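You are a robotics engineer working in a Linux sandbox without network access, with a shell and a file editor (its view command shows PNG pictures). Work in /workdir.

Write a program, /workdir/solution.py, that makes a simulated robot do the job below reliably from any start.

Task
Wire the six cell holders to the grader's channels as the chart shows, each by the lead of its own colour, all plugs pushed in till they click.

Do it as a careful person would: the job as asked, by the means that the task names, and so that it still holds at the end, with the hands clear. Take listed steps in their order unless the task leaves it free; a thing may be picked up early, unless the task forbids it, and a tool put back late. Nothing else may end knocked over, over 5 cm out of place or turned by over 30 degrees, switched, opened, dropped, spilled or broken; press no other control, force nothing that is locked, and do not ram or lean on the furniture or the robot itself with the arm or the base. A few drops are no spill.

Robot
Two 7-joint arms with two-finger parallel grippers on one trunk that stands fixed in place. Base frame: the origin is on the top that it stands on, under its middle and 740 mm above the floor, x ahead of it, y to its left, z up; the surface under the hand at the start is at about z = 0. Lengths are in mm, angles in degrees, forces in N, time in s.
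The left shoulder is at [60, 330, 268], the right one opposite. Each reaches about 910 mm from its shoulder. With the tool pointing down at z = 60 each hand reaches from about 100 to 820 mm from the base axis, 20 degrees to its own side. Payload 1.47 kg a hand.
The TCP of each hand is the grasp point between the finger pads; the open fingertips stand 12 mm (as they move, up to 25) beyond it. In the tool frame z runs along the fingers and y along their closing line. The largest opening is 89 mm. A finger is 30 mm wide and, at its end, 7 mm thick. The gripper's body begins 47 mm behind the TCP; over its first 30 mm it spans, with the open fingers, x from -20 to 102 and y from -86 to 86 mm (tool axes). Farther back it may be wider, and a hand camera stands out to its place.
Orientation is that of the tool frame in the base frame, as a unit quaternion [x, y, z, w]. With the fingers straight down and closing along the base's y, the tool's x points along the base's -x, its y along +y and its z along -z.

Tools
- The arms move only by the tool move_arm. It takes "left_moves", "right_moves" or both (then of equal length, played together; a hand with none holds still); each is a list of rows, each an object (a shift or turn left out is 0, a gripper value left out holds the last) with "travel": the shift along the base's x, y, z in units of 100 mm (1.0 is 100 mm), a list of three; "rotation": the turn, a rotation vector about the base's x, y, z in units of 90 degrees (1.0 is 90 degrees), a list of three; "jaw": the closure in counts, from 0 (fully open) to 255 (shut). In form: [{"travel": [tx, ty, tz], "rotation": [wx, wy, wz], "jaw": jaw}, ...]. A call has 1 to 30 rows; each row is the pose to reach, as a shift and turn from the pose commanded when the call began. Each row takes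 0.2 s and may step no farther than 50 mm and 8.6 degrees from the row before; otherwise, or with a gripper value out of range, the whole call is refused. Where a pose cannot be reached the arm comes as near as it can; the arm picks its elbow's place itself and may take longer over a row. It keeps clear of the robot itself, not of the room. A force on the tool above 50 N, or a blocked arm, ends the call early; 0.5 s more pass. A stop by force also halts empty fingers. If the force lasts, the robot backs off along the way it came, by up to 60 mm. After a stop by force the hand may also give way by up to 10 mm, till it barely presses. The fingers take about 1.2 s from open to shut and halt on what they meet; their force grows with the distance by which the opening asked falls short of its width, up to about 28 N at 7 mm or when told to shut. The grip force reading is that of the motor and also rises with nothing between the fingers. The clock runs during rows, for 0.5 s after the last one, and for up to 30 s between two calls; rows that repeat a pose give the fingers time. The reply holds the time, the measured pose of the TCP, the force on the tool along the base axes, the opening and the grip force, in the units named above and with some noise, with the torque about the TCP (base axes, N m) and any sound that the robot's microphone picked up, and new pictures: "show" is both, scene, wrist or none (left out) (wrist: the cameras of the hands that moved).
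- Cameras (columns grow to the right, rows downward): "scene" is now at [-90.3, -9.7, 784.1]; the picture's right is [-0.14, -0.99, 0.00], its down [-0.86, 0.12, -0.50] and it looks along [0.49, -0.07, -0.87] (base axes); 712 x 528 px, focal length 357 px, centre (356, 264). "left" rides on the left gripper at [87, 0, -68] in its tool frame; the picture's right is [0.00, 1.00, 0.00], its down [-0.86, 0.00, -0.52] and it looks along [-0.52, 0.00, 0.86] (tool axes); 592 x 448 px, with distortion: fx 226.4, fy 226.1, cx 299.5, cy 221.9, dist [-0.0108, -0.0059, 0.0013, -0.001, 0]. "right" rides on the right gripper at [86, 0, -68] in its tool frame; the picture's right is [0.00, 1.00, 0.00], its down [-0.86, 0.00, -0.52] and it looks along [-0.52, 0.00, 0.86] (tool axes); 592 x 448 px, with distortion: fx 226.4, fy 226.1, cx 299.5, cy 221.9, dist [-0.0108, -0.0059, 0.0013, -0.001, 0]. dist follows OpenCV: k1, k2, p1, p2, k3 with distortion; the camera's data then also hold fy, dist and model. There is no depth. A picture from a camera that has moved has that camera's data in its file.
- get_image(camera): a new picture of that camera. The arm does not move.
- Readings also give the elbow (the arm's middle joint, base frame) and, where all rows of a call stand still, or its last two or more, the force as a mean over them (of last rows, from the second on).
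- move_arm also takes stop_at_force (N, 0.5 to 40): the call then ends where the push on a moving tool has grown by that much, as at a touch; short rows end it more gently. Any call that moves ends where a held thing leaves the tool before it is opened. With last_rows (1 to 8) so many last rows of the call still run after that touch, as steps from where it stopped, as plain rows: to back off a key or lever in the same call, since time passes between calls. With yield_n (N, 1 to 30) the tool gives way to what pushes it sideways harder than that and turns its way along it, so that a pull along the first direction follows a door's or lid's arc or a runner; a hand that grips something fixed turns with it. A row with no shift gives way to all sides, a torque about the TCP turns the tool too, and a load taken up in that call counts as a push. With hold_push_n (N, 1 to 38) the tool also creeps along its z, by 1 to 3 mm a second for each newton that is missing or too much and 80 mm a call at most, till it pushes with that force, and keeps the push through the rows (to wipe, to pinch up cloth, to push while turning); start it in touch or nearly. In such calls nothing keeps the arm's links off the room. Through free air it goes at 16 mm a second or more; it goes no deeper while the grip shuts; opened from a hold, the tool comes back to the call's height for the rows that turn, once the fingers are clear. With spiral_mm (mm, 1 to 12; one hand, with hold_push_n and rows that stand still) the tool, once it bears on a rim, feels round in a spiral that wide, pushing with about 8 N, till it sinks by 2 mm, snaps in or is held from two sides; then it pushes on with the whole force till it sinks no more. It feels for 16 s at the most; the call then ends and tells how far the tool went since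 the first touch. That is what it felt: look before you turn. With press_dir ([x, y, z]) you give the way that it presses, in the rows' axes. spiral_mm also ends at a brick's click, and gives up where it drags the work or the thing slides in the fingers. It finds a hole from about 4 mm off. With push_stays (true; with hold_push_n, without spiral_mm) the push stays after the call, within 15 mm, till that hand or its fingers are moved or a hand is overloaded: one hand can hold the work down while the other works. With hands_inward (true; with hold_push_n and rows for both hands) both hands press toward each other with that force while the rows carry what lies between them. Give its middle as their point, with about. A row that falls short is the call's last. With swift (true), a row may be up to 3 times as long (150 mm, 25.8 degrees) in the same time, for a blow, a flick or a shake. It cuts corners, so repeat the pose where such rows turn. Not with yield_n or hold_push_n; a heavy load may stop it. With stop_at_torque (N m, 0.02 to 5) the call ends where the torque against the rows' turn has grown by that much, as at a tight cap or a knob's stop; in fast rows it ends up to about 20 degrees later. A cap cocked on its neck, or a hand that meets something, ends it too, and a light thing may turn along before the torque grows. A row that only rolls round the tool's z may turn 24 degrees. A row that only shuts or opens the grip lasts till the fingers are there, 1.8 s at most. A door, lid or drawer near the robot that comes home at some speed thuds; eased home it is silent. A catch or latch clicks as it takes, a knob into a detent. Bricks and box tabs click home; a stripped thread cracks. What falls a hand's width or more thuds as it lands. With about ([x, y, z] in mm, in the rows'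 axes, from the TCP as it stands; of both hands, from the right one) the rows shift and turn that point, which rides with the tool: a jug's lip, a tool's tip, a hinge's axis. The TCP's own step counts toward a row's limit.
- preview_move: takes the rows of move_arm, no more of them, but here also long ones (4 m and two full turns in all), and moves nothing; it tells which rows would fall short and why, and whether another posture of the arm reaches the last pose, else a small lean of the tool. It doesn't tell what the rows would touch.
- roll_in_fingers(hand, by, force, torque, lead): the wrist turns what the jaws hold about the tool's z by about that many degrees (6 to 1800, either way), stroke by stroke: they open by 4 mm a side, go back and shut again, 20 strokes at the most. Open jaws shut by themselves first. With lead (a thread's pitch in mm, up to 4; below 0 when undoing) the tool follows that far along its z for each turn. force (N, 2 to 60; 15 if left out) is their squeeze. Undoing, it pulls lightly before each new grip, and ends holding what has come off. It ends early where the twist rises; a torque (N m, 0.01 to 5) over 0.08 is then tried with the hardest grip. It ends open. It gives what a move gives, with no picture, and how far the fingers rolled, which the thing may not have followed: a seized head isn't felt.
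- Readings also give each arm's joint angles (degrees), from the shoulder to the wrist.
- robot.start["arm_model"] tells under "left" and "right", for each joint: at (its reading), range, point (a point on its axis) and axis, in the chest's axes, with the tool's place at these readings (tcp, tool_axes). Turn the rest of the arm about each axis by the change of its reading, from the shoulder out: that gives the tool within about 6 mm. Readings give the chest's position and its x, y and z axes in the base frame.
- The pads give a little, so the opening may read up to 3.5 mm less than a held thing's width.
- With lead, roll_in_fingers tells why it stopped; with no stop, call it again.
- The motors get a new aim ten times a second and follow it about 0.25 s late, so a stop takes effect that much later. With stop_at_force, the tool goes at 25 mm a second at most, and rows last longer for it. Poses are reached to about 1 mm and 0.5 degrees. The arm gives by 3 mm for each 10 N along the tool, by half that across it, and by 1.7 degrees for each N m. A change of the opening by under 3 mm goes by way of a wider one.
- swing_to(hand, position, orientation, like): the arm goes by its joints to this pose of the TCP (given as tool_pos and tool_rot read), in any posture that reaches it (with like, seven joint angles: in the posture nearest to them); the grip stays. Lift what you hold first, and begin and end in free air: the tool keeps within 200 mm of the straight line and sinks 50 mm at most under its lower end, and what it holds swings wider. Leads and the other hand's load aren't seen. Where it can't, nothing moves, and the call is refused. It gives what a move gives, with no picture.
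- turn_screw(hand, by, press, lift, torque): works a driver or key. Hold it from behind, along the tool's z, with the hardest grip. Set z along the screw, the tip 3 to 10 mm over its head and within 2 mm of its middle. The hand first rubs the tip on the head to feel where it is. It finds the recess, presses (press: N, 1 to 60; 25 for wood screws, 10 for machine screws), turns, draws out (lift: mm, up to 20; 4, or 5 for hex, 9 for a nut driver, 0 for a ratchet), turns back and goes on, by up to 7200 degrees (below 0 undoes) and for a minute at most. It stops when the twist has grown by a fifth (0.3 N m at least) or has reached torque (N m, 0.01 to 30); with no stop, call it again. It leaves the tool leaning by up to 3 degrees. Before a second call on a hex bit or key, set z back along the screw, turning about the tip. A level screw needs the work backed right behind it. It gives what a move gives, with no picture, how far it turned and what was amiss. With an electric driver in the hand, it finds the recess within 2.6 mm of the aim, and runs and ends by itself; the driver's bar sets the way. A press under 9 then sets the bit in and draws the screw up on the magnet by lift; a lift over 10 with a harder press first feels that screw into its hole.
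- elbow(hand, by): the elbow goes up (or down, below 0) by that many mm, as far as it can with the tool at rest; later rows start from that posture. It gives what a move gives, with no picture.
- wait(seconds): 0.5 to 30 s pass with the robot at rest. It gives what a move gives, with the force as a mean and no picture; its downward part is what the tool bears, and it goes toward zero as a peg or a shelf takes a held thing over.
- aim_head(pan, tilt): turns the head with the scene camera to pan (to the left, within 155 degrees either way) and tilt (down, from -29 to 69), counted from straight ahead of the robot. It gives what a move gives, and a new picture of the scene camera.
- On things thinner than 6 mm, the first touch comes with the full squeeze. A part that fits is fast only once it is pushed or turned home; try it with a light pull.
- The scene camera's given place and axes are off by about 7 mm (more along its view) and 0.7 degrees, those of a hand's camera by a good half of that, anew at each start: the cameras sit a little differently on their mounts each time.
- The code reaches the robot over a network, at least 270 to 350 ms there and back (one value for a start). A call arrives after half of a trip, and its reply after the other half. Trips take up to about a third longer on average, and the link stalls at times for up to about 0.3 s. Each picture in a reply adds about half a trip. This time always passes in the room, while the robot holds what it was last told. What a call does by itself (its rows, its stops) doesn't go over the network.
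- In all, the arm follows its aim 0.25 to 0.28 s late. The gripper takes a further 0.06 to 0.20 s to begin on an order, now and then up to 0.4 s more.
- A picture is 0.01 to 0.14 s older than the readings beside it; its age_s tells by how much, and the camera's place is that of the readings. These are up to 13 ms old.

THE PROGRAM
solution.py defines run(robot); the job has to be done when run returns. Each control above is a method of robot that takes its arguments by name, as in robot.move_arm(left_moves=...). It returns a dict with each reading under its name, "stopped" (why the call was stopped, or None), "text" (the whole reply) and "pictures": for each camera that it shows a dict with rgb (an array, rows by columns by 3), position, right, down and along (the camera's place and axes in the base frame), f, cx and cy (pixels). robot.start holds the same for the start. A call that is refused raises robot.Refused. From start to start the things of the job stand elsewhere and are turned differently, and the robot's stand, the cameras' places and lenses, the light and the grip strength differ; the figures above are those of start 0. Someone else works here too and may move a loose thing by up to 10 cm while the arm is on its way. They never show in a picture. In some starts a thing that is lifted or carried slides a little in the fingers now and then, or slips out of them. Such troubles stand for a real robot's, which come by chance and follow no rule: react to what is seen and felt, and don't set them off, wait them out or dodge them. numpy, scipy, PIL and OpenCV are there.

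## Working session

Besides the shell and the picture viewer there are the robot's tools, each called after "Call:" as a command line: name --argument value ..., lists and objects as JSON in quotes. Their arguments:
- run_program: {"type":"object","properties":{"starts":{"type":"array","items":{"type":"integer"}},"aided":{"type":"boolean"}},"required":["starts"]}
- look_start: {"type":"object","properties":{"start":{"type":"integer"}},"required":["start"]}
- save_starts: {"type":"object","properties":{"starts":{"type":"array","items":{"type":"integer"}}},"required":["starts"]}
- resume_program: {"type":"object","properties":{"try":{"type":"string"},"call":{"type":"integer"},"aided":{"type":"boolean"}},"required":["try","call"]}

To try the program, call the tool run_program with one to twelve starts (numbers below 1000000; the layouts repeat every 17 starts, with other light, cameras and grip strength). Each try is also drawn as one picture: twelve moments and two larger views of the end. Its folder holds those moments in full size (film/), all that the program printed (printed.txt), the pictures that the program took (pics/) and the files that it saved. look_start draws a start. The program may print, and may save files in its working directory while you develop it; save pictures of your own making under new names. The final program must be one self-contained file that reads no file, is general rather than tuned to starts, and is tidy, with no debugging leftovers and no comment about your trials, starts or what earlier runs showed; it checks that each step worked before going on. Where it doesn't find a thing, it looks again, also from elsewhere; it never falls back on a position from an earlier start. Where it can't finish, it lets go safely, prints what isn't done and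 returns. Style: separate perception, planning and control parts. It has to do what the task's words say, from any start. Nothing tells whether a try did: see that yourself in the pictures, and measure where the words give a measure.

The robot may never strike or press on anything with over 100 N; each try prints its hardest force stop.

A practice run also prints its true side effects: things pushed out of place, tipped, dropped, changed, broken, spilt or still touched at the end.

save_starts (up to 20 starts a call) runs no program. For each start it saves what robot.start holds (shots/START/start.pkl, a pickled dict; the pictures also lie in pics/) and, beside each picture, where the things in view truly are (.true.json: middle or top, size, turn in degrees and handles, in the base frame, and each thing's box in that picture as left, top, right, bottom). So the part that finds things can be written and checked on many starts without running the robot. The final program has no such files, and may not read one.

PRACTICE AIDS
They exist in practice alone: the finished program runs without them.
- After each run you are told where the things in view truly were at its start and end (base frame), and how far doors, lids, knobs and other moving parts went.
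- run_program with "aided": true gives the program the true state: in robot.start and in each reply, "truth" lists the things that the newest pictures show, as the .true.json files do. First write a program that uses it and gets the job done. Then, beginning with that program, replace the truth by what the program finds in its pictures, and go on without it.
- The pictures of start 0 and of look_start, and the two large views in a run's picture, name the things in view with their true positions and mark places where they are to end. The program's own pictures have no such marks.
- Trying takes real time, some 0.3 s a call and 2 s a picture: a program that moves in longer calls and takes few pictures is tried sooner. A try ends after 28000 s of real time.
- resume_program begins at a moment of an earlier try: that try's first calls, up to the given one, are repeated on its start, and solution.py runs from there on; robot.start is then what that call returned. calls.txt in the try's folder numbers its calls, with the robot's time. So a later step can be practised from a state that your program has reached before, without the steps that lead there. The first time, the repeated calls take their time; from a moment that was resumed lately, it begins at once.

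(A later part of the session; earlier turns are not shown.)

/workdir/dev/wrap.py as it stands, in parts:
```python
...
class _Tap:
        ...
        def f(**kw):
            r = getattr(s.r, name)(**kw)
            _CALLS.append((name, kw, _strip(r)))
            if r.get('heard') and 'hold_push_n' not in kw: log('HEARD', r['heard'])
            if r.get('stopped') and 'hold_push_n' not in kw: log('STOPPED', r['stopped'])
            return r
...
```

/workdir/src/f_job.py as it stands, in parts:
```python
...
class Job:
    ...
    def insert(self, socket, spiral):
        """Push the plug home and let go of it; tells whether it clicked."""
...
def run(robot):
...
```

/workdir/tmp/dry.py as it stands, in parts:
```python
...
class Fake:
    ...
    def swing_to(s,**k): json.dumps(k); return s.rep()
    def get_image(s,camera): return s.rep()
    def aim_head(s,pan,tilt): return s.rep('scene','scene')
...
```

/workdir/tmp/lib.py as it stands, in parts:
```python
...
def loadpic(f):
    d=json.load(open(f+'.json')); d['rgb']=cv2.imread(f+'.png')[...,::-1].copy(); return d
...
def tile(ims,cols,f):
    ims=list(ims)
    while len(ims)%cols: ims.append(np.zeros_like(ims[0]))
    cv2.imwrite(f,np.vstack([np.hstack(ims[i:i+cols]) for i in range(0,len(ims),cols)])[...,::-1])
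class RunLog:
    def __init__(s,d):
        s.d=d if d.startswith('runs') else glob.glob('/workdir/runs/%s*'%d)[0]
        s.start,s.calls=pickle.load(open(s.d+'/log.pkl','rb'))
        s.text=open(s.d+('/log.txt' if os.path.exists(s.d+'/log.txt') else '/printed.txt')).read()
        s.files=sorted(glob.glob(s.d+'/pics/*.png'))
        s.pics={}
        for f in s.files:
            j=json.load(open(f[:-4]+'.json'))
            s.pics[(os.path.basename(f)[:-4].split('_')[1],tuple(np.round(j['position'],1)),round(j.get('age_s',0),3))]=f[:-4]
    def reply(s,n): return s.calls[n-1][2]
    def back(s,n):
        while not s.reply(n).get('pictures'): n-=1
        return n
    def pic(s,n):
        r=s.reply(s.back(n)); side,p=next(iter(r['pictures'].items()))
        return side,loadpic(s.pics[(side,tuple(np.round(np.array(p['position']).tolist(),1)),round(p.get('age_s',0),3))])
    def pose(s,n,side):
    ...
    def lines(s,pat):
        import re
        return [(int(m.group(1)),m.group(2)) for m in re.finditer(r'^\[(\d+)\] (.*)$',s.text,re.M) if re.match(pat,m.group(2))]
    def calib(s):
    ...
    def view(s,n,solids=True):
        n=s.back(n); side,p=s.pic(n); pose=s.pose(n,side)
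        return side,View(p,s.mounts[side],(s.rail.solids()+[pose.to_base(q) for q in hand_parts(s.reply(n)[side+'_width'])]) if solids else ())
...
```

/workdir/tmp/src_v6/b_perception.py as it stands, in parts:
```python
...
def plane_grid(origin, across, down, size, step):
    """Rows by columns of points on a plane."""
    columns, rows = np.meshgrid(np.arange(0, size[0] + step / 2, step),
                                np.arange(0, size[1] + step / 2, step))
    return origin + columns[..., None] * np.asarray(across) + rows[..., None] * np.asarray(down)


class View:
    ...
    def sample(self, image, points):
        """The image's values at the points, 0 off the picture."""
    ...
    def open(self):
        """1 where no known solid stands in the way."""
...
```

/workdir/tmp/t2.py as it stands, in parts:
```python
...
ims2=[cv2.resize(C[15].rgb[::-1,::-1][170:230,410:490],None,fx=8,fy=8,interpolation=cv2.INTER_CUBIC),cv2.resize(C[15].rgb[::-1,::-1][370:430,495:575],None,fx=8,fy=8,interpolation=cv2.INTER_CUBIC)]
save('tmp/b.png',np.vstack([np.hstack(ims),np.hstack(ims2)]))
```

```bash
cd /workdir; python tmp/rounds.py 022 -a | cut -c1-300; ls runs/022_start4; cat tmp/show.py tmp/ov.py tmp/look.py
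```

```text
== 022_start0
  21 P whi(303,-219,81) l>3 @25 g12.9 haul [175.5 -55.2 560.9] note snag at [217.1 -54.3 574.6] (0.25,-2.0) OK
  53 P whi(164,-38,-84) l>1 @56 g13.1 (0.0,2.0) OK
  74 P red(320,-47,-105) r>4 @78 g12.8 haul [175.5 -175.2 561. ] (-0.75,0.0) OK
  99 P red(432,9,0) l>4 g13.2 <pop> note unplugged 0.31 ['pop'] haul [175.5 -35.2 560.3] (-1.5,1.0) OK
  122 P red(187,-26,-102) l>0 @125 g12.7 (0.75,0.0) OK END [0, 1, 3, 4] failed 0
== 022_start2
  21 P yel(362,-161,114) l>5 @25 g13.3 haul [174.8 186.8 560.1] (-1.75,0.0) OK
  48 P yel(212,197,84) r>9 @52 g12.6 (1.5,-2.0) OK
  71 P pur(249,-149,117) l>8 @75 g12.5 haul [174.4 -33.2 559.4] (-1.75,0.0) OK swing
  98 P pur(430,-161,0) r>8 g13.2 <pop> note unplugged 0.95 ['pop'] haul [274. -253.4 560. ] (1.0,-1.0) OK
  121 P pur(223,-243,-108) r>11 @124 g13.4 (0.5,0.0) OK END [5, 8, 9, 11] failed 0
== 022_start4
  21 P whi(288,-269,96) r>3 @24 g13.0 haul [265.2 -254.5 557.7] (0.25,1.0) OK
  45 P whi(215,-290,-81) l>1 @49 dip15 z11 h1 swing !!the left arm cannot get there swing
  59 D whi(168,-162,-58) l>140 @62 h0 g3.3
  81 P whi(292,124,72) l>1 @84 down[-2,0,0] g13.2 (-0.5,8.0) OK
  101 P gre(260,-60,-48) r>7 @105 g13.3 haul [225.3 -54.5 560.1] (-0.5,1.0) OK END [1, 3, 7] failed 1
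== 022_start7
  22 P yel(317,-215,78) l>5 @26 g12.6 haul [165.2 104.5 559.5] (-0.75,0.0) OK swing
  49 P yel(148,53,33) r>9 @53 dip-10 z10 h1 g12.7 (-0.25,10.0) OK
  72 P gre(299,-42,-84) r>7 @75 h2 g13.2 haul [245.2 24.4 557.4] note snag at [287.2 23.3 570.2] (-0.75,-2.0) OK
  105 P gre(381,-220,0) r>7 g13.0 <pop> note unplugged 0.67 ['pop'] haul [265.2 4.4 560.1] note snag at [307.2 2. 574.5] (-1.5,1.0) OK swing
  135 P gre(247,-24,72) r>10 @138 dip30 z14 g13.3 (-8.75,-15.0) sits badly lay aside [309.2 -239.6 36.1] END [5, 7, 9] failed 0
== 022_start12
  21 P whi(320,-182,87) l>3 @25 g13.1 haul [214.7 264.2 561.6] (8.0,-35.0) sits badly lay aside [234.8 96.4 17.2]
  47 P whi(188,203,90) l>3 @50 g12.9 haul [214.7 264.2 560.1] (-1.0,-3.0) OK swing
  71 D whi(253,209,99) l>60 @74 h0 g3.1
  93 P whi(252,282,147) l>1 @97 dip10 z12 !!the grasp is out of reach swing
  104 P whi(251,282,150) r>1 @108 dip10 z12 g12.8 None lay aside [230.2 199.7 25.9] * END [3] failed 1
== 022_start14
  21 P red(315,30,-108) r>4 @24 g13.0 haul [145.1 74.4 558.9] note snag at [188.1 71.6 570.9] (0.5,0.0) OK
  53 P red(150,41,69) l>0 @57 g13.0 (0.0,2.0) OK swing
  74 P gre(329,-97,-93) r>7 @78 g13.3 haul [145.1 74.4 560.4] note snag at [188.4 71. 570.7] (-1.0,0.0) OK
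  108 P gre(381,-170,0) r>7 g13.2 <pop> note unplugged 1.09 ['pop'] haul [245. -245.7 559.9] (0.0,3.0) OK
  128 D gre(194,-131,-80) r>108 @131 h0 * g3.8 END [0, 4, 7] failed 0
calls.txt
film
film.png
log.pkl
log.txt
pics
printed.txt
solution.py
# show.py RUN out cols scale call...   (call numbers, or a log pattern with :from:to)
exec(open('/workdir/tmp/lib.py').read())
L=RunLog(sys.argv[1]); out,cols,sc=sys.argv[2],int(sys.argv[3]),float(sys.argv[4]); ns=[]
crop=os.environ.get('CROP')
for a in sys.argv[5:]:
    if a.isdigit(): ns.append(int(a))
    else:
        p,i,j=(a.split(':')+['0','999'])[:3]; ns+=[n for n,_ in L.lines(p)][int(i):int(j)]
ims=[]
for n in ns:
    side,p=L.pic(n); im=p['rgb'] if side=='scene' else p['rgb'][::-1,::-1]
    im=cv2.resize(im,(592,448))
    if crop: x0,y0,x1,y1=map(int,crop.split(',')); im=im[y0:y1,x0:x1]
    im=cv2.resize(im,None,fx=sc,fy=sc,interpolation=cv2.INTER_CUBIC if sc>1 else cv2.INTER_AREA)
    cv2.putText(im,'%d %s'%(n,side),(4,16),0,0.55,(0,255,255),2); ims.append(im)
tile(ims,cols,out)
# ov.py out cols run:call,call ...  overviews with the plugs found and the task's target
exec(open('/workdir/tmp/lib.py').read())
import re
ims=[]; sc=float(os.environ.get('S',1.25))
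for a in sys.argv[3:]:
    d,ns=a.split(':'); L=RunLog('runs/'+d); L.calib()
    for n in map(int,ns.split(',')):
        side,v=L.view(n,False); im=cv2.resize(v.rgb,None,fx=sc,fy=sc,interpolation=cv2.INTER_CUBIC)
        for m,t in L.lines('plugs'):
            if m==n or L.back(m)==L.back(n):
                for c,x,y,h,b in eval(t[6:]):
                    f=level_frame([x,y,6.5],h); p=(v.project(f.to_base([[0,0,0],[30,0,0]]))+.5)*sc
                    cv2.line(im,tuple(p[0].astype(int)),tuple(p[1].astype(int)),(0,0,0),1,cv2.LINE_AA)
        for m,t in L.lines('task'):
            if m==n:
                p=np.array(re.search(r'\[(.*?)\]',t)[1].split(),float); cv2.circle(im,tuple(((v.project(p)+.5)*sc).astype(int)),int(11*sc),(0,255,255),1,cv2.LINE_AA)
        im=im[::-1,::-1][int(110*sc):].copy(); cv2.putText(im,'%s:%d'%(d,n),(4,16),0,0.55,(0,255,255),2); ims.append(im)
tile(ims,int(sys.argv[2]),sys.argv[1])
# look.py RUN out [pattern-index...]: the three close views of each 'close look' with the refit and the cloud
exec(open('/workdir/tmp/lib.py').read())
import re
def close_views(L,n):
    ns=[]; k=n
    while len(ns)<3: k=L.back(k); ns.insert(0,k); k-=1
    vs=[L.view(k)[1] for k in ns]
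    seated=[int(re.search(r'\] (\d+) True',[t for m,t in L.lines('task Pick') if m<k][-1]).group(1)) for k,t in L.lines('pushed') if k<n and 'snap' in t]
    for v in vs: v.solids=list(v.solids)+[L.rail.seated_plug(i).to_base(PLUG_ROOM) for i in seated]
    return vs
def task_before(L,n):
    t=[t for m,t in L.lines('task') if m<n][-1]; m=re.match(r'task (\w+) (\w+) \[(.*?)\] (\S+)',t)
    return m.group(1),m.group(2),np.array(m.group(3).split(),float),float(m.group(4))
RGB=dict(red=(255,0,0),yellow=(255,255,0),green=(0,200,0),blue=(0,80,255),purple=(200,0,255),white=(255,255,255))
def panel(L,n,S=260):
    kind,c,p,h=task_before(L,n); vs=close_views(L,n); b=L.rail.bench_z
    if kind=='Pick': plug=fit_plug(vs,c,p,b,18); fr=level_frame(plug.frame.origin,plug.frame.heading)
    else: plug=None; fr=level_frame(p,h)
    cab=find_cables(vs,fr,b); ims=[]
    for v in vs:
        ctr=v.project(fr.origin); sc=S/130
        dim=(v.rgb*(0.55+0.45*v.open[...,None])).astype(np.uint8)
        im=cv2.resize(cv2.getRectSubPix(dim,(130,130),tuple(ctr)),(S,S),interpolation=cv2.INTER_CUBIC)
        for part in (PLUG_BODY,PLUG_BOOT) if plug else ():
            px=(v.project(plug.frame.to_base(part))-ctr+64.5+.5)*sc-.5
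            cv2.polylines(im,[cv2.convexHull((px*16).astype(np.int32))],True,(0,255,255),1,cv2.LINE_AA,4)
        ims.append(im[::-1,::-1].copy())
    top=np.full((S,S,3),70,np.uint8); side=top.copy(); k=S/140
    keep=about_plug(cab,plug) if plug else None
    for name,pts in cab.items():
        for q in pts:
            x,y,z=fr.to_local(q); used=keep is None or (np.abs(keep-q).sum(1)<1e-6).any()
            col=tuple(int(a*(1 if used else .55)) for a in RGB[name])
            cv2.circle(top,(int(S/2-y*k),int(S*.55-x*k)),1,col,-1)
            if abs(y)<25: cv2.circle(side,(int(S*.45+x*k),int(S-30-(q[2]-b)*k*1.5)),1,col,-1)
    cv2.rectangle(top,(int(S/2-21*k),int(S*.55-8.5*k)),(int(S/2+21*k),int(S*.55+21.5*k)),(0,255,255),1); cv2.line(side,(0,S-30),(S,S-30),(0,0,0))
    cv2.putText(side,'%s:%d %s %s'%(L.d[5:],n,kind,c),(2,14),0,0.45,(0,255,255),1)
    if plug: cv2.putText(side,'b %.2f %.2f dip %d z %.0f'%(plug.body,plug.boot,plug.frame.dip,plug.frame.origin[2]-b),(2,32),0,0.45,(0,255,255),1)
    nxt=[t for m,t in L.lines('grasp|gripped|SETBACK|cable |held|task') if m>=n]
    for i,t in enumerate(nxt[:4]):
        if t.startswith('task'): break
        cv2.putText(side,re.sub(r'grasp \[.*?\]|opening|direct| +(?= )|indrance','',t)[:36],(2,50+16*i),0,0.4,(255,255,255),1)
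    return np.hstack(ims+[top,side])
if __name__=='__main__':
    rows=[]
    for a in sys.argv[2:]:
        d,_,ns=a.partition(':'); L=RunLog(d); L.calib()
        for n in map(int,ns.split(',')) if ns else [n for n,_ in L.lines('close look|cable [(N]')]: rows.append(panel(L,n))
    tile(rows,1,sys.argv[1])
```

```bash
cd /workdir; cat > tmp/seq.py <<'E'
# seq.py out cols run[:from:to] ... : all overviews (flattened, top-down), with the task's target
exec(open('/workdir/tmp/lib.py').read())
import re
ims=[]; st=float(os.environ.get('ST',1.7))
for a in sys.argv[3:]:
    d,lo,hi=(a.split(':')+['0','9999'])[:3] if ':' in a else (a,0,9999); L=RunLog('runs/'+d); L.calib()
    for n,t in L.lines('plugs'):
        if not int(lo)<=n<=int(hi): continue
        side,v=L.view(n,False); o=L.rail.frame.origin
        org=np.array([o[0]+40,o[1]+400,4]); grid=plane_grid(org,[0,-1,0],[-1,0,0],(800,400),st)
        im=v.sample(cv2.resize(v.rgb,None,fx=1,fy=1),grid).copy()
        px=lambda p:(int((org[1]-p[1])/st),int((org[0]-p[0])/st))
        txt=''
        for m,tt in L.lines('task'):
            if m==n:
                p=np.array(re.search(r'\[(.*?)\]',tt)[1].split(),float); cv2.circle(im,px(p),int(20/st),(0,255,255),1,cv2.LINE_AA); txt=tt[5]+' '+tt.split()[2]+(' HAUL' if 'HAUL' in tt else '')
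        cv2.putText(im,'%s:%d %s'%(d[4:],n,txt),(4,im.shape[0]-6),0,0.5,(0,0,0),2); ims.append(im)
tile(ims,int(sys.argv[2]),sys.argv[1])
E
python tmp/seq.py tmp/a.png 4 022_start0 022_start2 022_start4 022_start7 022_start12 022_start14; python - <<'E'
import sys; sys.path.insert(0,'/workdir/tmp')
from lib import *
ims=[]
for s in (0,2,4,7,12,14):
    L=RunLog('runs/022_start%d'%s)
    for i,(name,kw,r) in enumerate(L.calls):
        if name=='get_image':
            im=L.pic(i+1)[1]['rgb'][:, 100:620].copy(); im=cv2.resize(im,None,fx=.75,fy=.75,interpolation=cv2.INTER_AREA); cv2.putText(im,'%d:%d'%(s,i+1),(4,16),0,0.55,(0,255,255),2); ims.append(im)
tile(ims,4,'tmp/b.png')
E
grep -h -B8 "note snag" runs/022_start0/log.txt runs/022_start14/log.txt | cut -c1-160
```

```text
[21] plugs [('purple', 231.0, -74.0, 126, 1.0), ('green', 273.0, 28.0, -66, 1.0), ('purple', 263.0, -50.0, 126, 1.0), ('green', 312.0, 40.0, -75, 0.9), ('blue',
[21] ranks {'red': 0.0, 'yellow': 2.9, 'green': 4.1, 'blue': 3.6, 'purple': 3.9, 'white': 0.0}
[21] task Pick white [ 302.9 -219.2    6.8] 81.0 left [81. -0.  0.] 3 True cost 151.04 HAUL
[25] close look [ 303.1 -218.9    6.8] 78.0 dip -0.0 0.98 0.67
[25] grasp [78. -0.  0.] opening 20.0 z 26.61 sweep 0.0 hindrance 0.0 direct True
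[28] down [ 0.2 -0.7  0.4] [0.2, -0.6, -0.2]
[29] gripped 12.9 [ 0.4 -1.1  0.1] [-6.6  0.7 19.4]
[30] haul [175.5 -55.2 560.9]
[40] note snag at [217.1 -54.3 574.6]
--
[21] plugs [('white', 256.0, -93.0, 114, 1.0), ('white', 220.0, -108.0, 114, 1.0), ('purple', 179.0, -194.0, 102, 1.0), ('blue', 173.0, -81.0, -63, 1.0), ('purp
[21] ranks {'red': 0.0, 'yellow': 1.0, 'green': 0.0, 'blue': 5.3, 'purple': 0.8, 'white': 2.7}
[21] task Pick red [315.1  30.1   6.4] -108.0 right [-108.   -0.    0.] 4 True cost 163.33 HAUL
[24] close look [316.3  30.5   6.4] -108.0 dip -0.0 0.98 0.6
[24] grasp [-108.   -0.    0.] opening 20.0 z 26.26 sweep 0.0 hindrance 0.33 direct True
[28] down [-0.2 -0.2 -1.2] [0.0, -0.4, 1.2]
[29] gripped 13.0 [-0.2 -0.   0. ] [-6.3  0.2 21.1]
[30] haul [145.1  74.4 558.9]
[40] note snag at [188.1  71.6 570.9]
--
[74] plugs [('white', 241.0, -79.0, 108, 1.0), ('green', 329.0, -97.0, -93, 0.9), ('green', 369.0, -100.0, -93, 0.9), ('blue', 137.0, -98.0, -66, 1.0), ('blue',
[74] ranks {'yellow': 0.7, 'green': 0.0, 'blue': 4.2, 'purple': 0.8, 'white': 0.0}
[74] task Pick green [328.6 -97.    6.4] -93.0 right [-93.  -0.   0.] 7 True cost 166.64 HAUL
[78] close look [330.4 -97.    6.4] -93.0 dip -0.0 0.98 0.71
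[78] grasp [-93.  -0.   0.] opening 20.0 z 26.26 sweep 0.0 hindrance 0.0 direct True
[83] down [-0.6 -0.2  0.3] [0.5, 0.5, 0.0]
[84] gripped 13.3 [-0.2 -0.5 -0.2] [-5.9  0.2 19.6]
[85] haul [145.1  74.4 560.4]
[95] note snag at [188.4  71.  570.7]Traceback (most recent call last):
  File "/workdir/tmp/seq.py", line 6, in <module>
    d,lo,hi=(a.split(':')+['0','9999'])[:3] if ':' in a else (a,0,9999); L=RunLog('runs/'+d); L.calib()
                                                                                              ~~~~~~~^^
  File "<string>", line 55, in calib
  File "<string>", line 394, in snap_rail
AttributeError: 'NoneType' object has no attribute 'frame'
```

View /workdir/tmp/a.png

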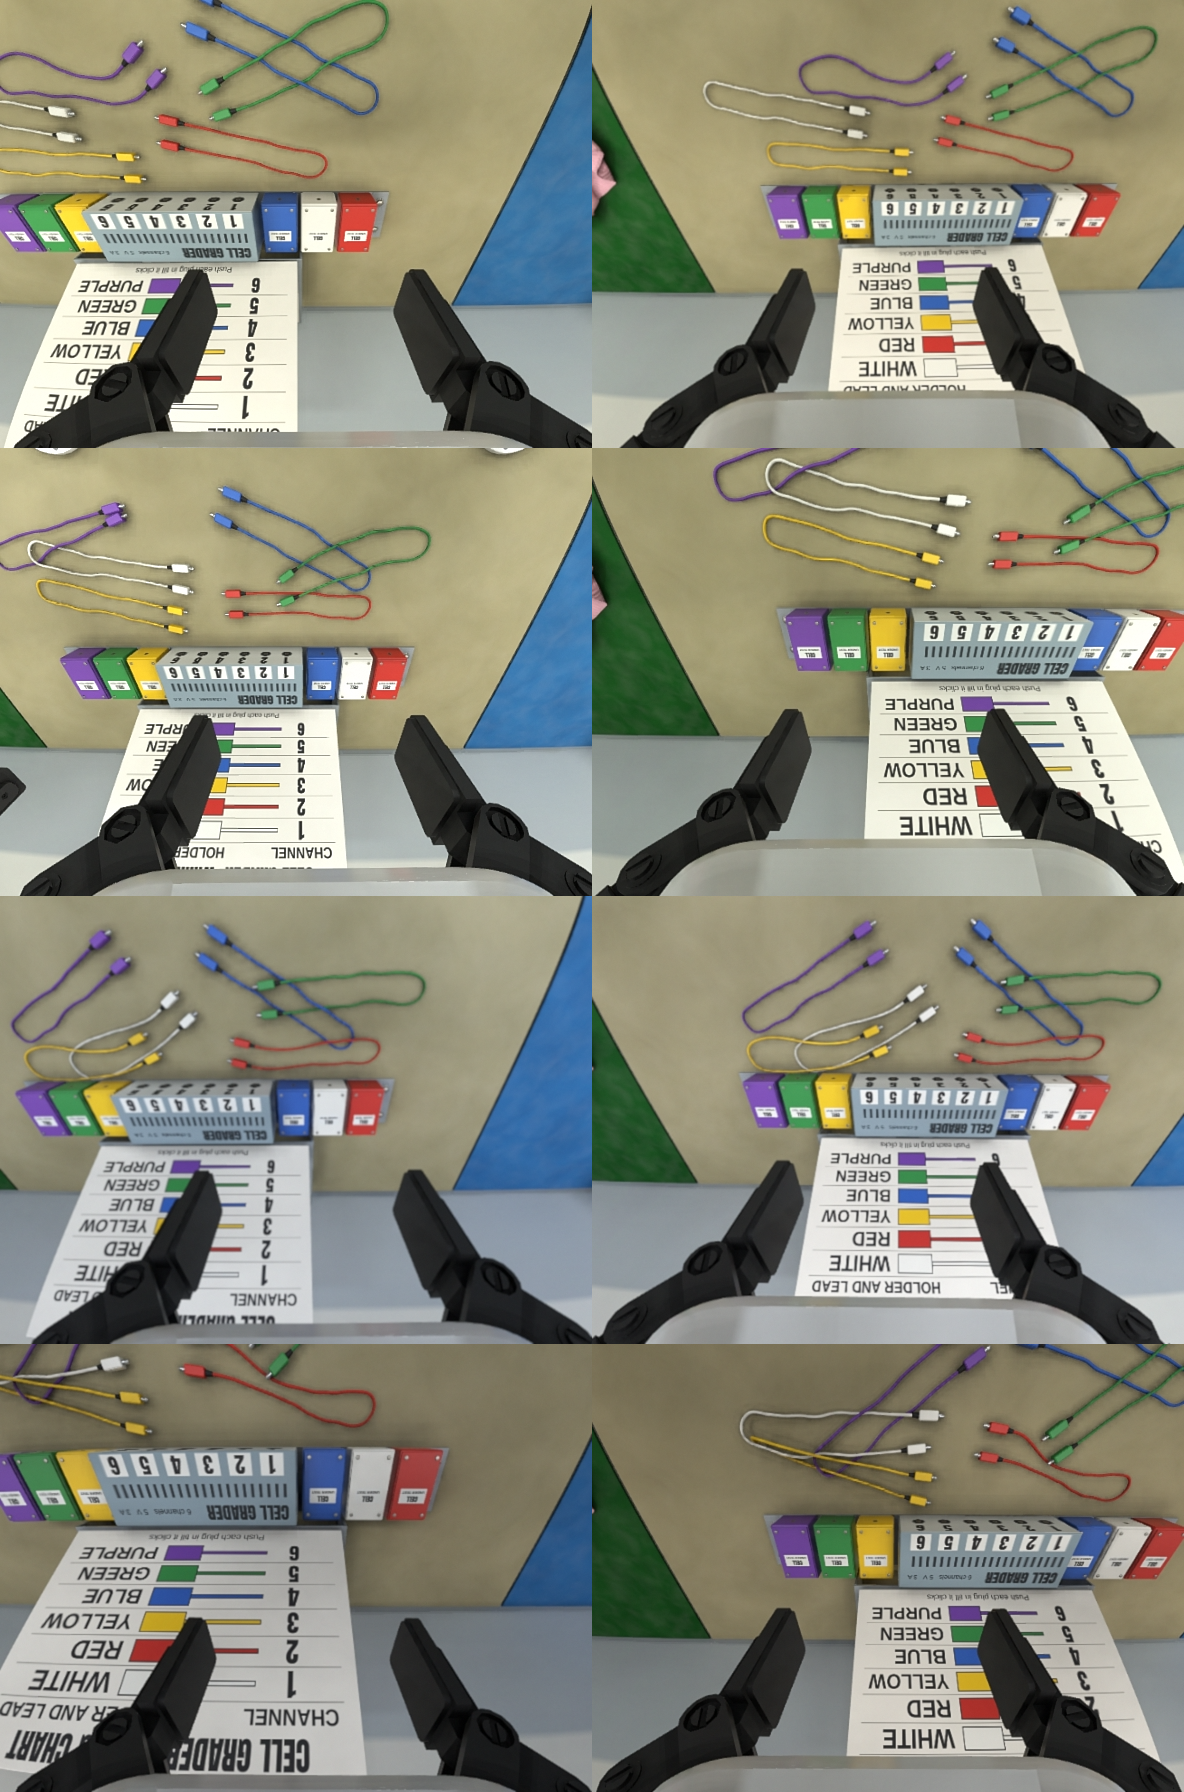

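View /workdir/tmp/b.png

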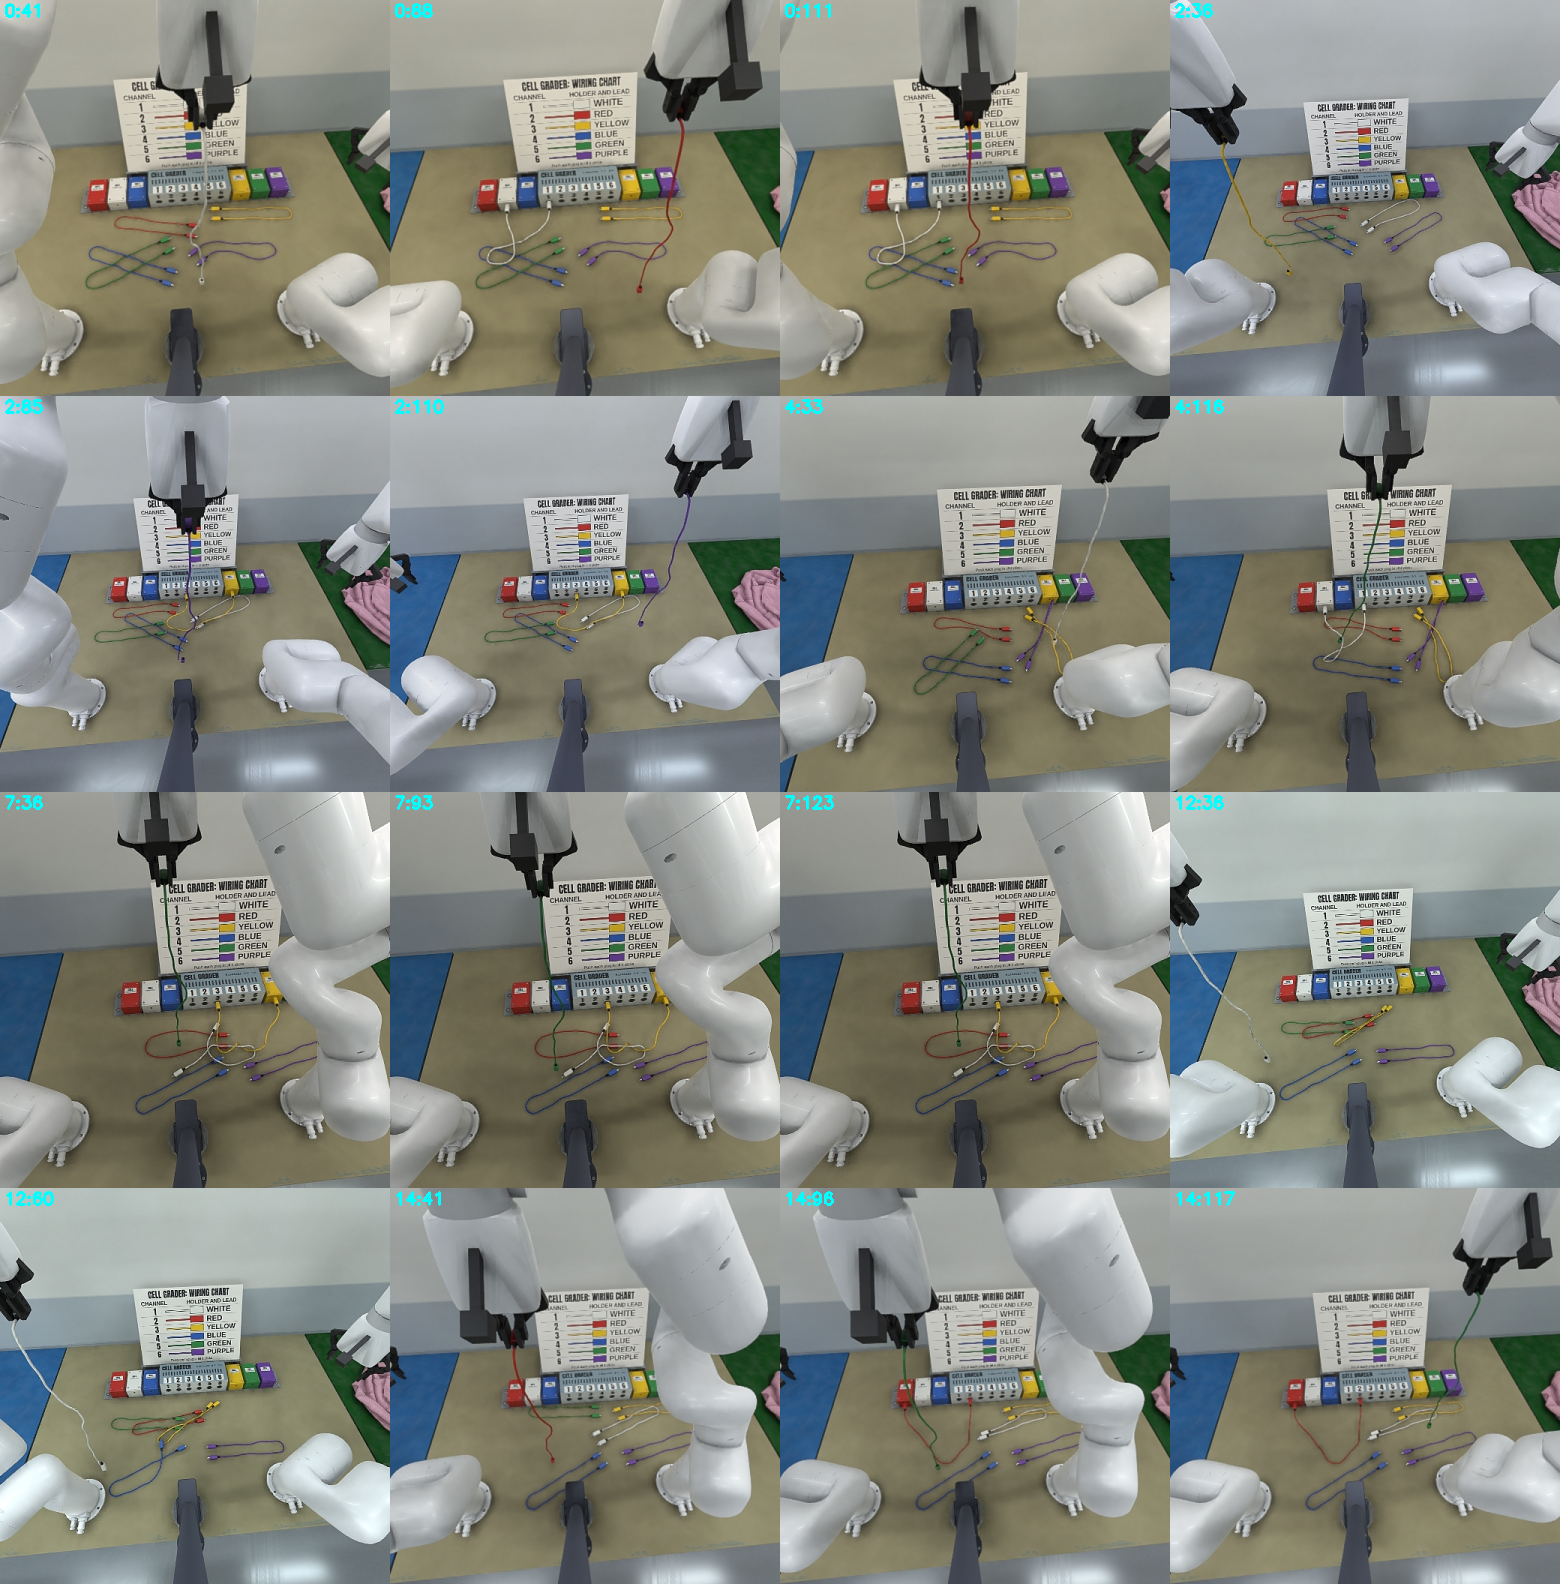

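```bash
cd /workdir; ls runs/022_start0/pics | head -12; cat tmp/calls.py; J=1 python tmp/calls.py 022_start0 29 45 | cut -c1-330; grep "scene" runs/022_start*/log.txt | cut -c1-200
```

```text
000_left.json
000_left.png
000_right.json
000_right.png
000_scene.json
000_scene.png
004_scene.json
004_scene.png
005_left.json
005_left.png
007_left.json
007_left.png
# calls.py RUN from to
exec(open('/workdir/tmp/lib.py').read())
L=RunLog(sys.argv[1]); a,b=int(sys.argv[2]),int(sys.argv[3])
for n in range(a,min(b,len(L.calls))+1):
    name,kw,r=L.calls[n-1]
    side='left' if 'left_moves' in kw else 'right' if 'right_moves' in kw else None
    if side is None: print(n,name,kw); continue
    rows=kw[side+'_moves']; p=L.pose(n,side)
    print(n,side[0],'t%.0f'%r['clock'],len(rows),'rows last',np.array(rows[-1].get('travel',[0,0,0]))*100,np.array(rows[-1].get('rotation',[0,0,0]))*90,rows[-1].get('jaw'),{k:v for k,v in kw.items() if 'moves' not in k and k not in('press_dir',) and v!='none'},'->',p.origin,Arm(side,level_frame([60,330*SIDES[side],268],0)).angles(p),'w',r[side+'_width'],'F',r[side+'_force'],r.get('heard') or '',(r['stopped'] or '')[:int(os.environ.get('W',60))], np.array(r[side+'_joint angles']).round().astype(int) if os.environ.get('J') else '')
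    if os.environ.get('T'): print('    ',r['text'][:int(os.environ['T'])])
29 l t88 1 rows last [0 0 0] [0 0 0] 255 {} -> [ 302.1 -226.4   26.7] [78.  -0.   0.2] w 12.9 F [-0.7, -0.3, 0.6]   [ 53  42  16  93 -14  47 -27]
30 l t89 2 rows last [ 0.1 -0.7  5.1] [-0.   0.1 -0. ] None {} -> [ 301.8 -226.3   32.5] [78.  -0.   0.2] w 12.9 F [-1.0, 0.2, 0.0]   [ 53  41  16  93 -14  48 -27]
31 l t93 3 rows last [-0.2  0.1 68.1] [ 0.  0. -0.] None {'stop_at_force': 3.5} -> [ 300.3 -227.2   99.6] [78.  -0.   0.2] w 12.9 F [0.8, 0.3, 0.1]   [ 52  35  18  91 -12  56 -28]
32 l t95 2 rows last [-25.8   0.3  20.1] [ 0.  0. -0.] None {'stop_at_force': 3.5} -> [ 276.2 -227.6  119.4] [78.   0.1  0.2] w 12.9 F [0.4, 0.0, 0.3]   [ 53  32  19  93 -12  57 -26]
33 l t116 20 rows last [-56.9 171.5 460.5] [ -0.2  -0.1 -78. ] None {'stop_at_force': 3.5} -> [218.9 -55.9 572.5] [ 1.5 -0.1  0. ] w 13.3 F [0.1, 0.6, 0.1]   [  58   24   28   21  -16  137 -106]
34 l t117 1 rows last [-0.1  0.7  7.8] [ 0.  -0.1 -1.5] None {'stop_at_force': 3.5} -> [217.6 -55.4 573.7] [ 0.9 -0.  -0.1] w 13.3 F [-0.4, -0.6, -1.1]   [  58   23   28   22  -16  137 -106]
35 l t118 1 rows last [1.2 0.2 6.6] [ 0.1  0.  -0.9] None {'stop_at_force': 3.5} -> [217.7 -55.4 573.6] [ 0.9 -0.  -0.1] w 13.3 F [0.8, 0.5, -0.7]   [  58   23   28   22  -16  137 -106]
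36 l t119 1 rows last [1.1 0.2 6.7] [ 0.1  0.  -0.9] None {'stop_at_force': 3.5} -> [217.7 -54.1 574.7] [ 0.9 -0.  -0.2] w 13.3 F [-0.1, 0.3, -0.1]   [  58   23   28   22  -15  137 -106]
37 l t120 1 rows last [ 0.3 -0.3  1.7] [ 0.1 -0.  -0.3] None {'stop_at_force': 3.5} -> [217.5 -54.1 574.3] [ 0.5 -0.  -0.2] w 13.3 F [0.1, 0.2, -0.1]   [  60   24   27   19  -16  138 -107]
38 l t121 1 rows last [ 1.3 -1.1  6. ] [ 0.2  0.  -0.4] None {'stop_at_force': 3.5} -> [217.1 -54.6 573.7] [ 0.5 -0.  -0.1] w 13.3 F [0.1, -0.5, -1.5]   [  60   24   27   18  -16  138 -107]
39 l t122 1 rows last [ 1.7 -0.6  6.6] [ 0.1  0.  -0.4] None {'stop_at_force': 3.5} -> [217.  -54.4 574.7] [ 0.5 -0.  -0.2] w 12.9 F [1.0, -0.1, 0.2]   [  58   23   28   22  -15  137 -107]
40 l t124 1 rows last [ 0.5 -0.2  1.7] [ 0.1 -0.  -0.1] None {'stop_at_force': 3.5} -> [217.1 -54.3 574.6] [ 0.5  0.1 -0.2] w 12.9 F [0.1, -0.8, -0.5]   [  57   20   25   26  -12  135 -107]
41 get_image {'camera': 'scene'}
42 l t135 18 rows last [  61.    53.4 -237.3] [ 0.1  0.1 -0.2] None {'stop_at_force': 5.5} -> [279.4  -1.7 339.4] [ 0.5 -0.  -0.1] w 12.9 F [-0.9, -0.3, -0.4]   [  36  -17   18  115    5   81 -128]
43 l t146 18 rows last [  60.6   53.6 -237.9] [ 0.1  0.  -0.3] None {'stop_at_force': 5.5} -> [338.1  52.1 101. ] [-0.1 -0.1 -0.1] w 12.9 F [0.0, -0.3, 0.1]   [  32   -3   13  143    1   39 -136]
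44 l t147 1 rows last [ 0.3  0.1 -0.3] [ 0. -0.  0.] None {'stop_at_force': 3.5} -> [339.1  51.8 101.4] [-0.1  0.  -0.1] w 12.9 F [-0.7, -0.3, -0.5]   [  32   -2   13  143    1   40 -136]
45 l t148 1 rows last [0 0 0] [0 0 0] None {'show': 'wrist'} -> [339.1  51.9 101.3] [-0.1  0.  -0.1] w 12.9 F [0.0, -1.1, -0.9]   [  32   -2   13  143    1   40 -136]
runs/022_start0/log.txt:[3] scene (array([443., -44.,  36.]), 0.0, ['red', 'white', 'blue', 'yellow', 'green', 'purple']) ['white', 'red', 'yellow', 'blue', 'green', 'purple']
runs/022_start12/log.txt:[3] scene (array([431., -56.,  36.]), 0.0, ['red', 'white', 'blue', 'yellow', 'green', 'purple']) ['white', 'red', 'yellow', 'blue', 'green', 'purple']
runs/022_start14/log.txt:[3] scene (array([ 391., -100.,   36.]), 0.0, ['red', 'white', 'blue', 'yellow', 'green', 'purple']) ['white', 'red', 'yellow', 'blue', 'green', 'purple']
runs/022_start2/log.txt:[3] scene (array([447., -48.,  36.]), 0.0, ['red', 'white', 'blue', 'yellow', 'green', 'purple']) ['white', 'red', 'yellow', 'blue', 'green', 'purple']
runs/022_start4/log.txt:[3] scene (array([ 399., -160.,   36.]), 0.0, ['red', 'white', 'blue', 'yellow', 'green', 'purple']) ['white', 'red', 'yellow', 'blue', 'green', 'purple']
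runs/022_start7/log.txt:[4] scene (array([ 387., -156.,   36.]), 0.0, ['red', 'white', 'blue', 'yellow', 'green', 'purple']) ['white', 'red', 'yellow', 'blue', 'green', 'purple']
```

```bash
cd /workdir; cat runs/022_start0/calls.txt | head -8 | cut -c1-150; ls runs/022_start0/pics/*.png | sed 's/.*\///' | tr '\n' ' '; python - <<'E'
import sys; sys.path.insert(0,'/workdir/tmp')
from lib import *
L=RunLog('runs/022_start0'); print([(i+1,list(r['pictures'])) for i,(n,k,r) in enumerate(L.calls) if r['pictures']])
E
```

```text
1 2.5 s move_arm
2 5.2 s move_arm
3 6.6 s aim_head
4 11.8 s move_arm
5 13.6 s move_arm
6 16.7 s move_arm
7 18.8 s move_arm
8 22.4 s move_arm
000_left.png 000_right.png 000_scene.png 004_scene.png 005_left.png 007_left.png 009_left.png 011_left.png 012_left.png 014_left.png 018_right.png 019_right.png 022_right.png 024_right.png 025_right.png 027_right.png 030_right.png 033_left.png 034_left.png 036_left.png 057_scene.png 063_left.png 073_left.png 074_left.png 076_left.png 077_left.png 089_left.png 099_left.png 102_right.png 103_right.png 105_right.png 117_scene.png 122_right.png 130_right.png 144_scene.png 149_left.png 156_left.png 157_left.png 159_left.png 160_left.png 171_left.png [(3, ['scene']), (4, ['left']), (5, ['left']), (7, ['left']), (8, ['left']), (9, ['left']), (10, ['left']), (13, ['right']), (14, ['right']), (16, ['right']), (17, ['right']), (18, ['right']), (19, ['right']), (21, ['right']), (23, ['left']), (24, ['left']), (25, ['left']), (41, ['scene']), (45, ['left']), (53, ['left']), (54, ['left']), (55, ['left']), (56, ['left']), (65, ['left']), (74, ['left']), (76, ['right']), (77, ['right']), (78, ['right']), (88, ['scene']), (92, ['right']), (99, ['right']), (111, ['scene']), (115, ['left']), (122, ['left']), (123, ['left']), (124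, ['left']), (125, ['left']), (135, ['left'])]
```

```bash
cd /workdir; python - <<'E'
s=open('tmp/lib.py').read()
i=s.index("        s.pics={}"); j=s.index("    def reply(s,n)")
s=s[:i]+"""        fs=sorted((f for f in s.files if not os.path.basename(f).startswith('000')),key=lambda f:int(os.path.basename(f).split('_')[0]))
        s.pics=dict(zip([i+1 for i,c in enumerate(s.calls) if c[2].get('pictures')],[f[:-4] for f in fs]))
"""+s[j:]
s=s.replace("return side,loadpic(s.pics[(side,tuple(np.round(np.array(p['position']).tolist(),1)),round(p.get('age_s',0),3))])","return side,loadpic(s.pics[s.back(n)])")
open('tmp/lib.py','w').write(s)
E
rm tmp/a.png; python tmp/seq.py tmp/a.png 4 022_start0 022_start2 022_start4 022_start7 022_start12 022_start14
```

```text
(no output)
```

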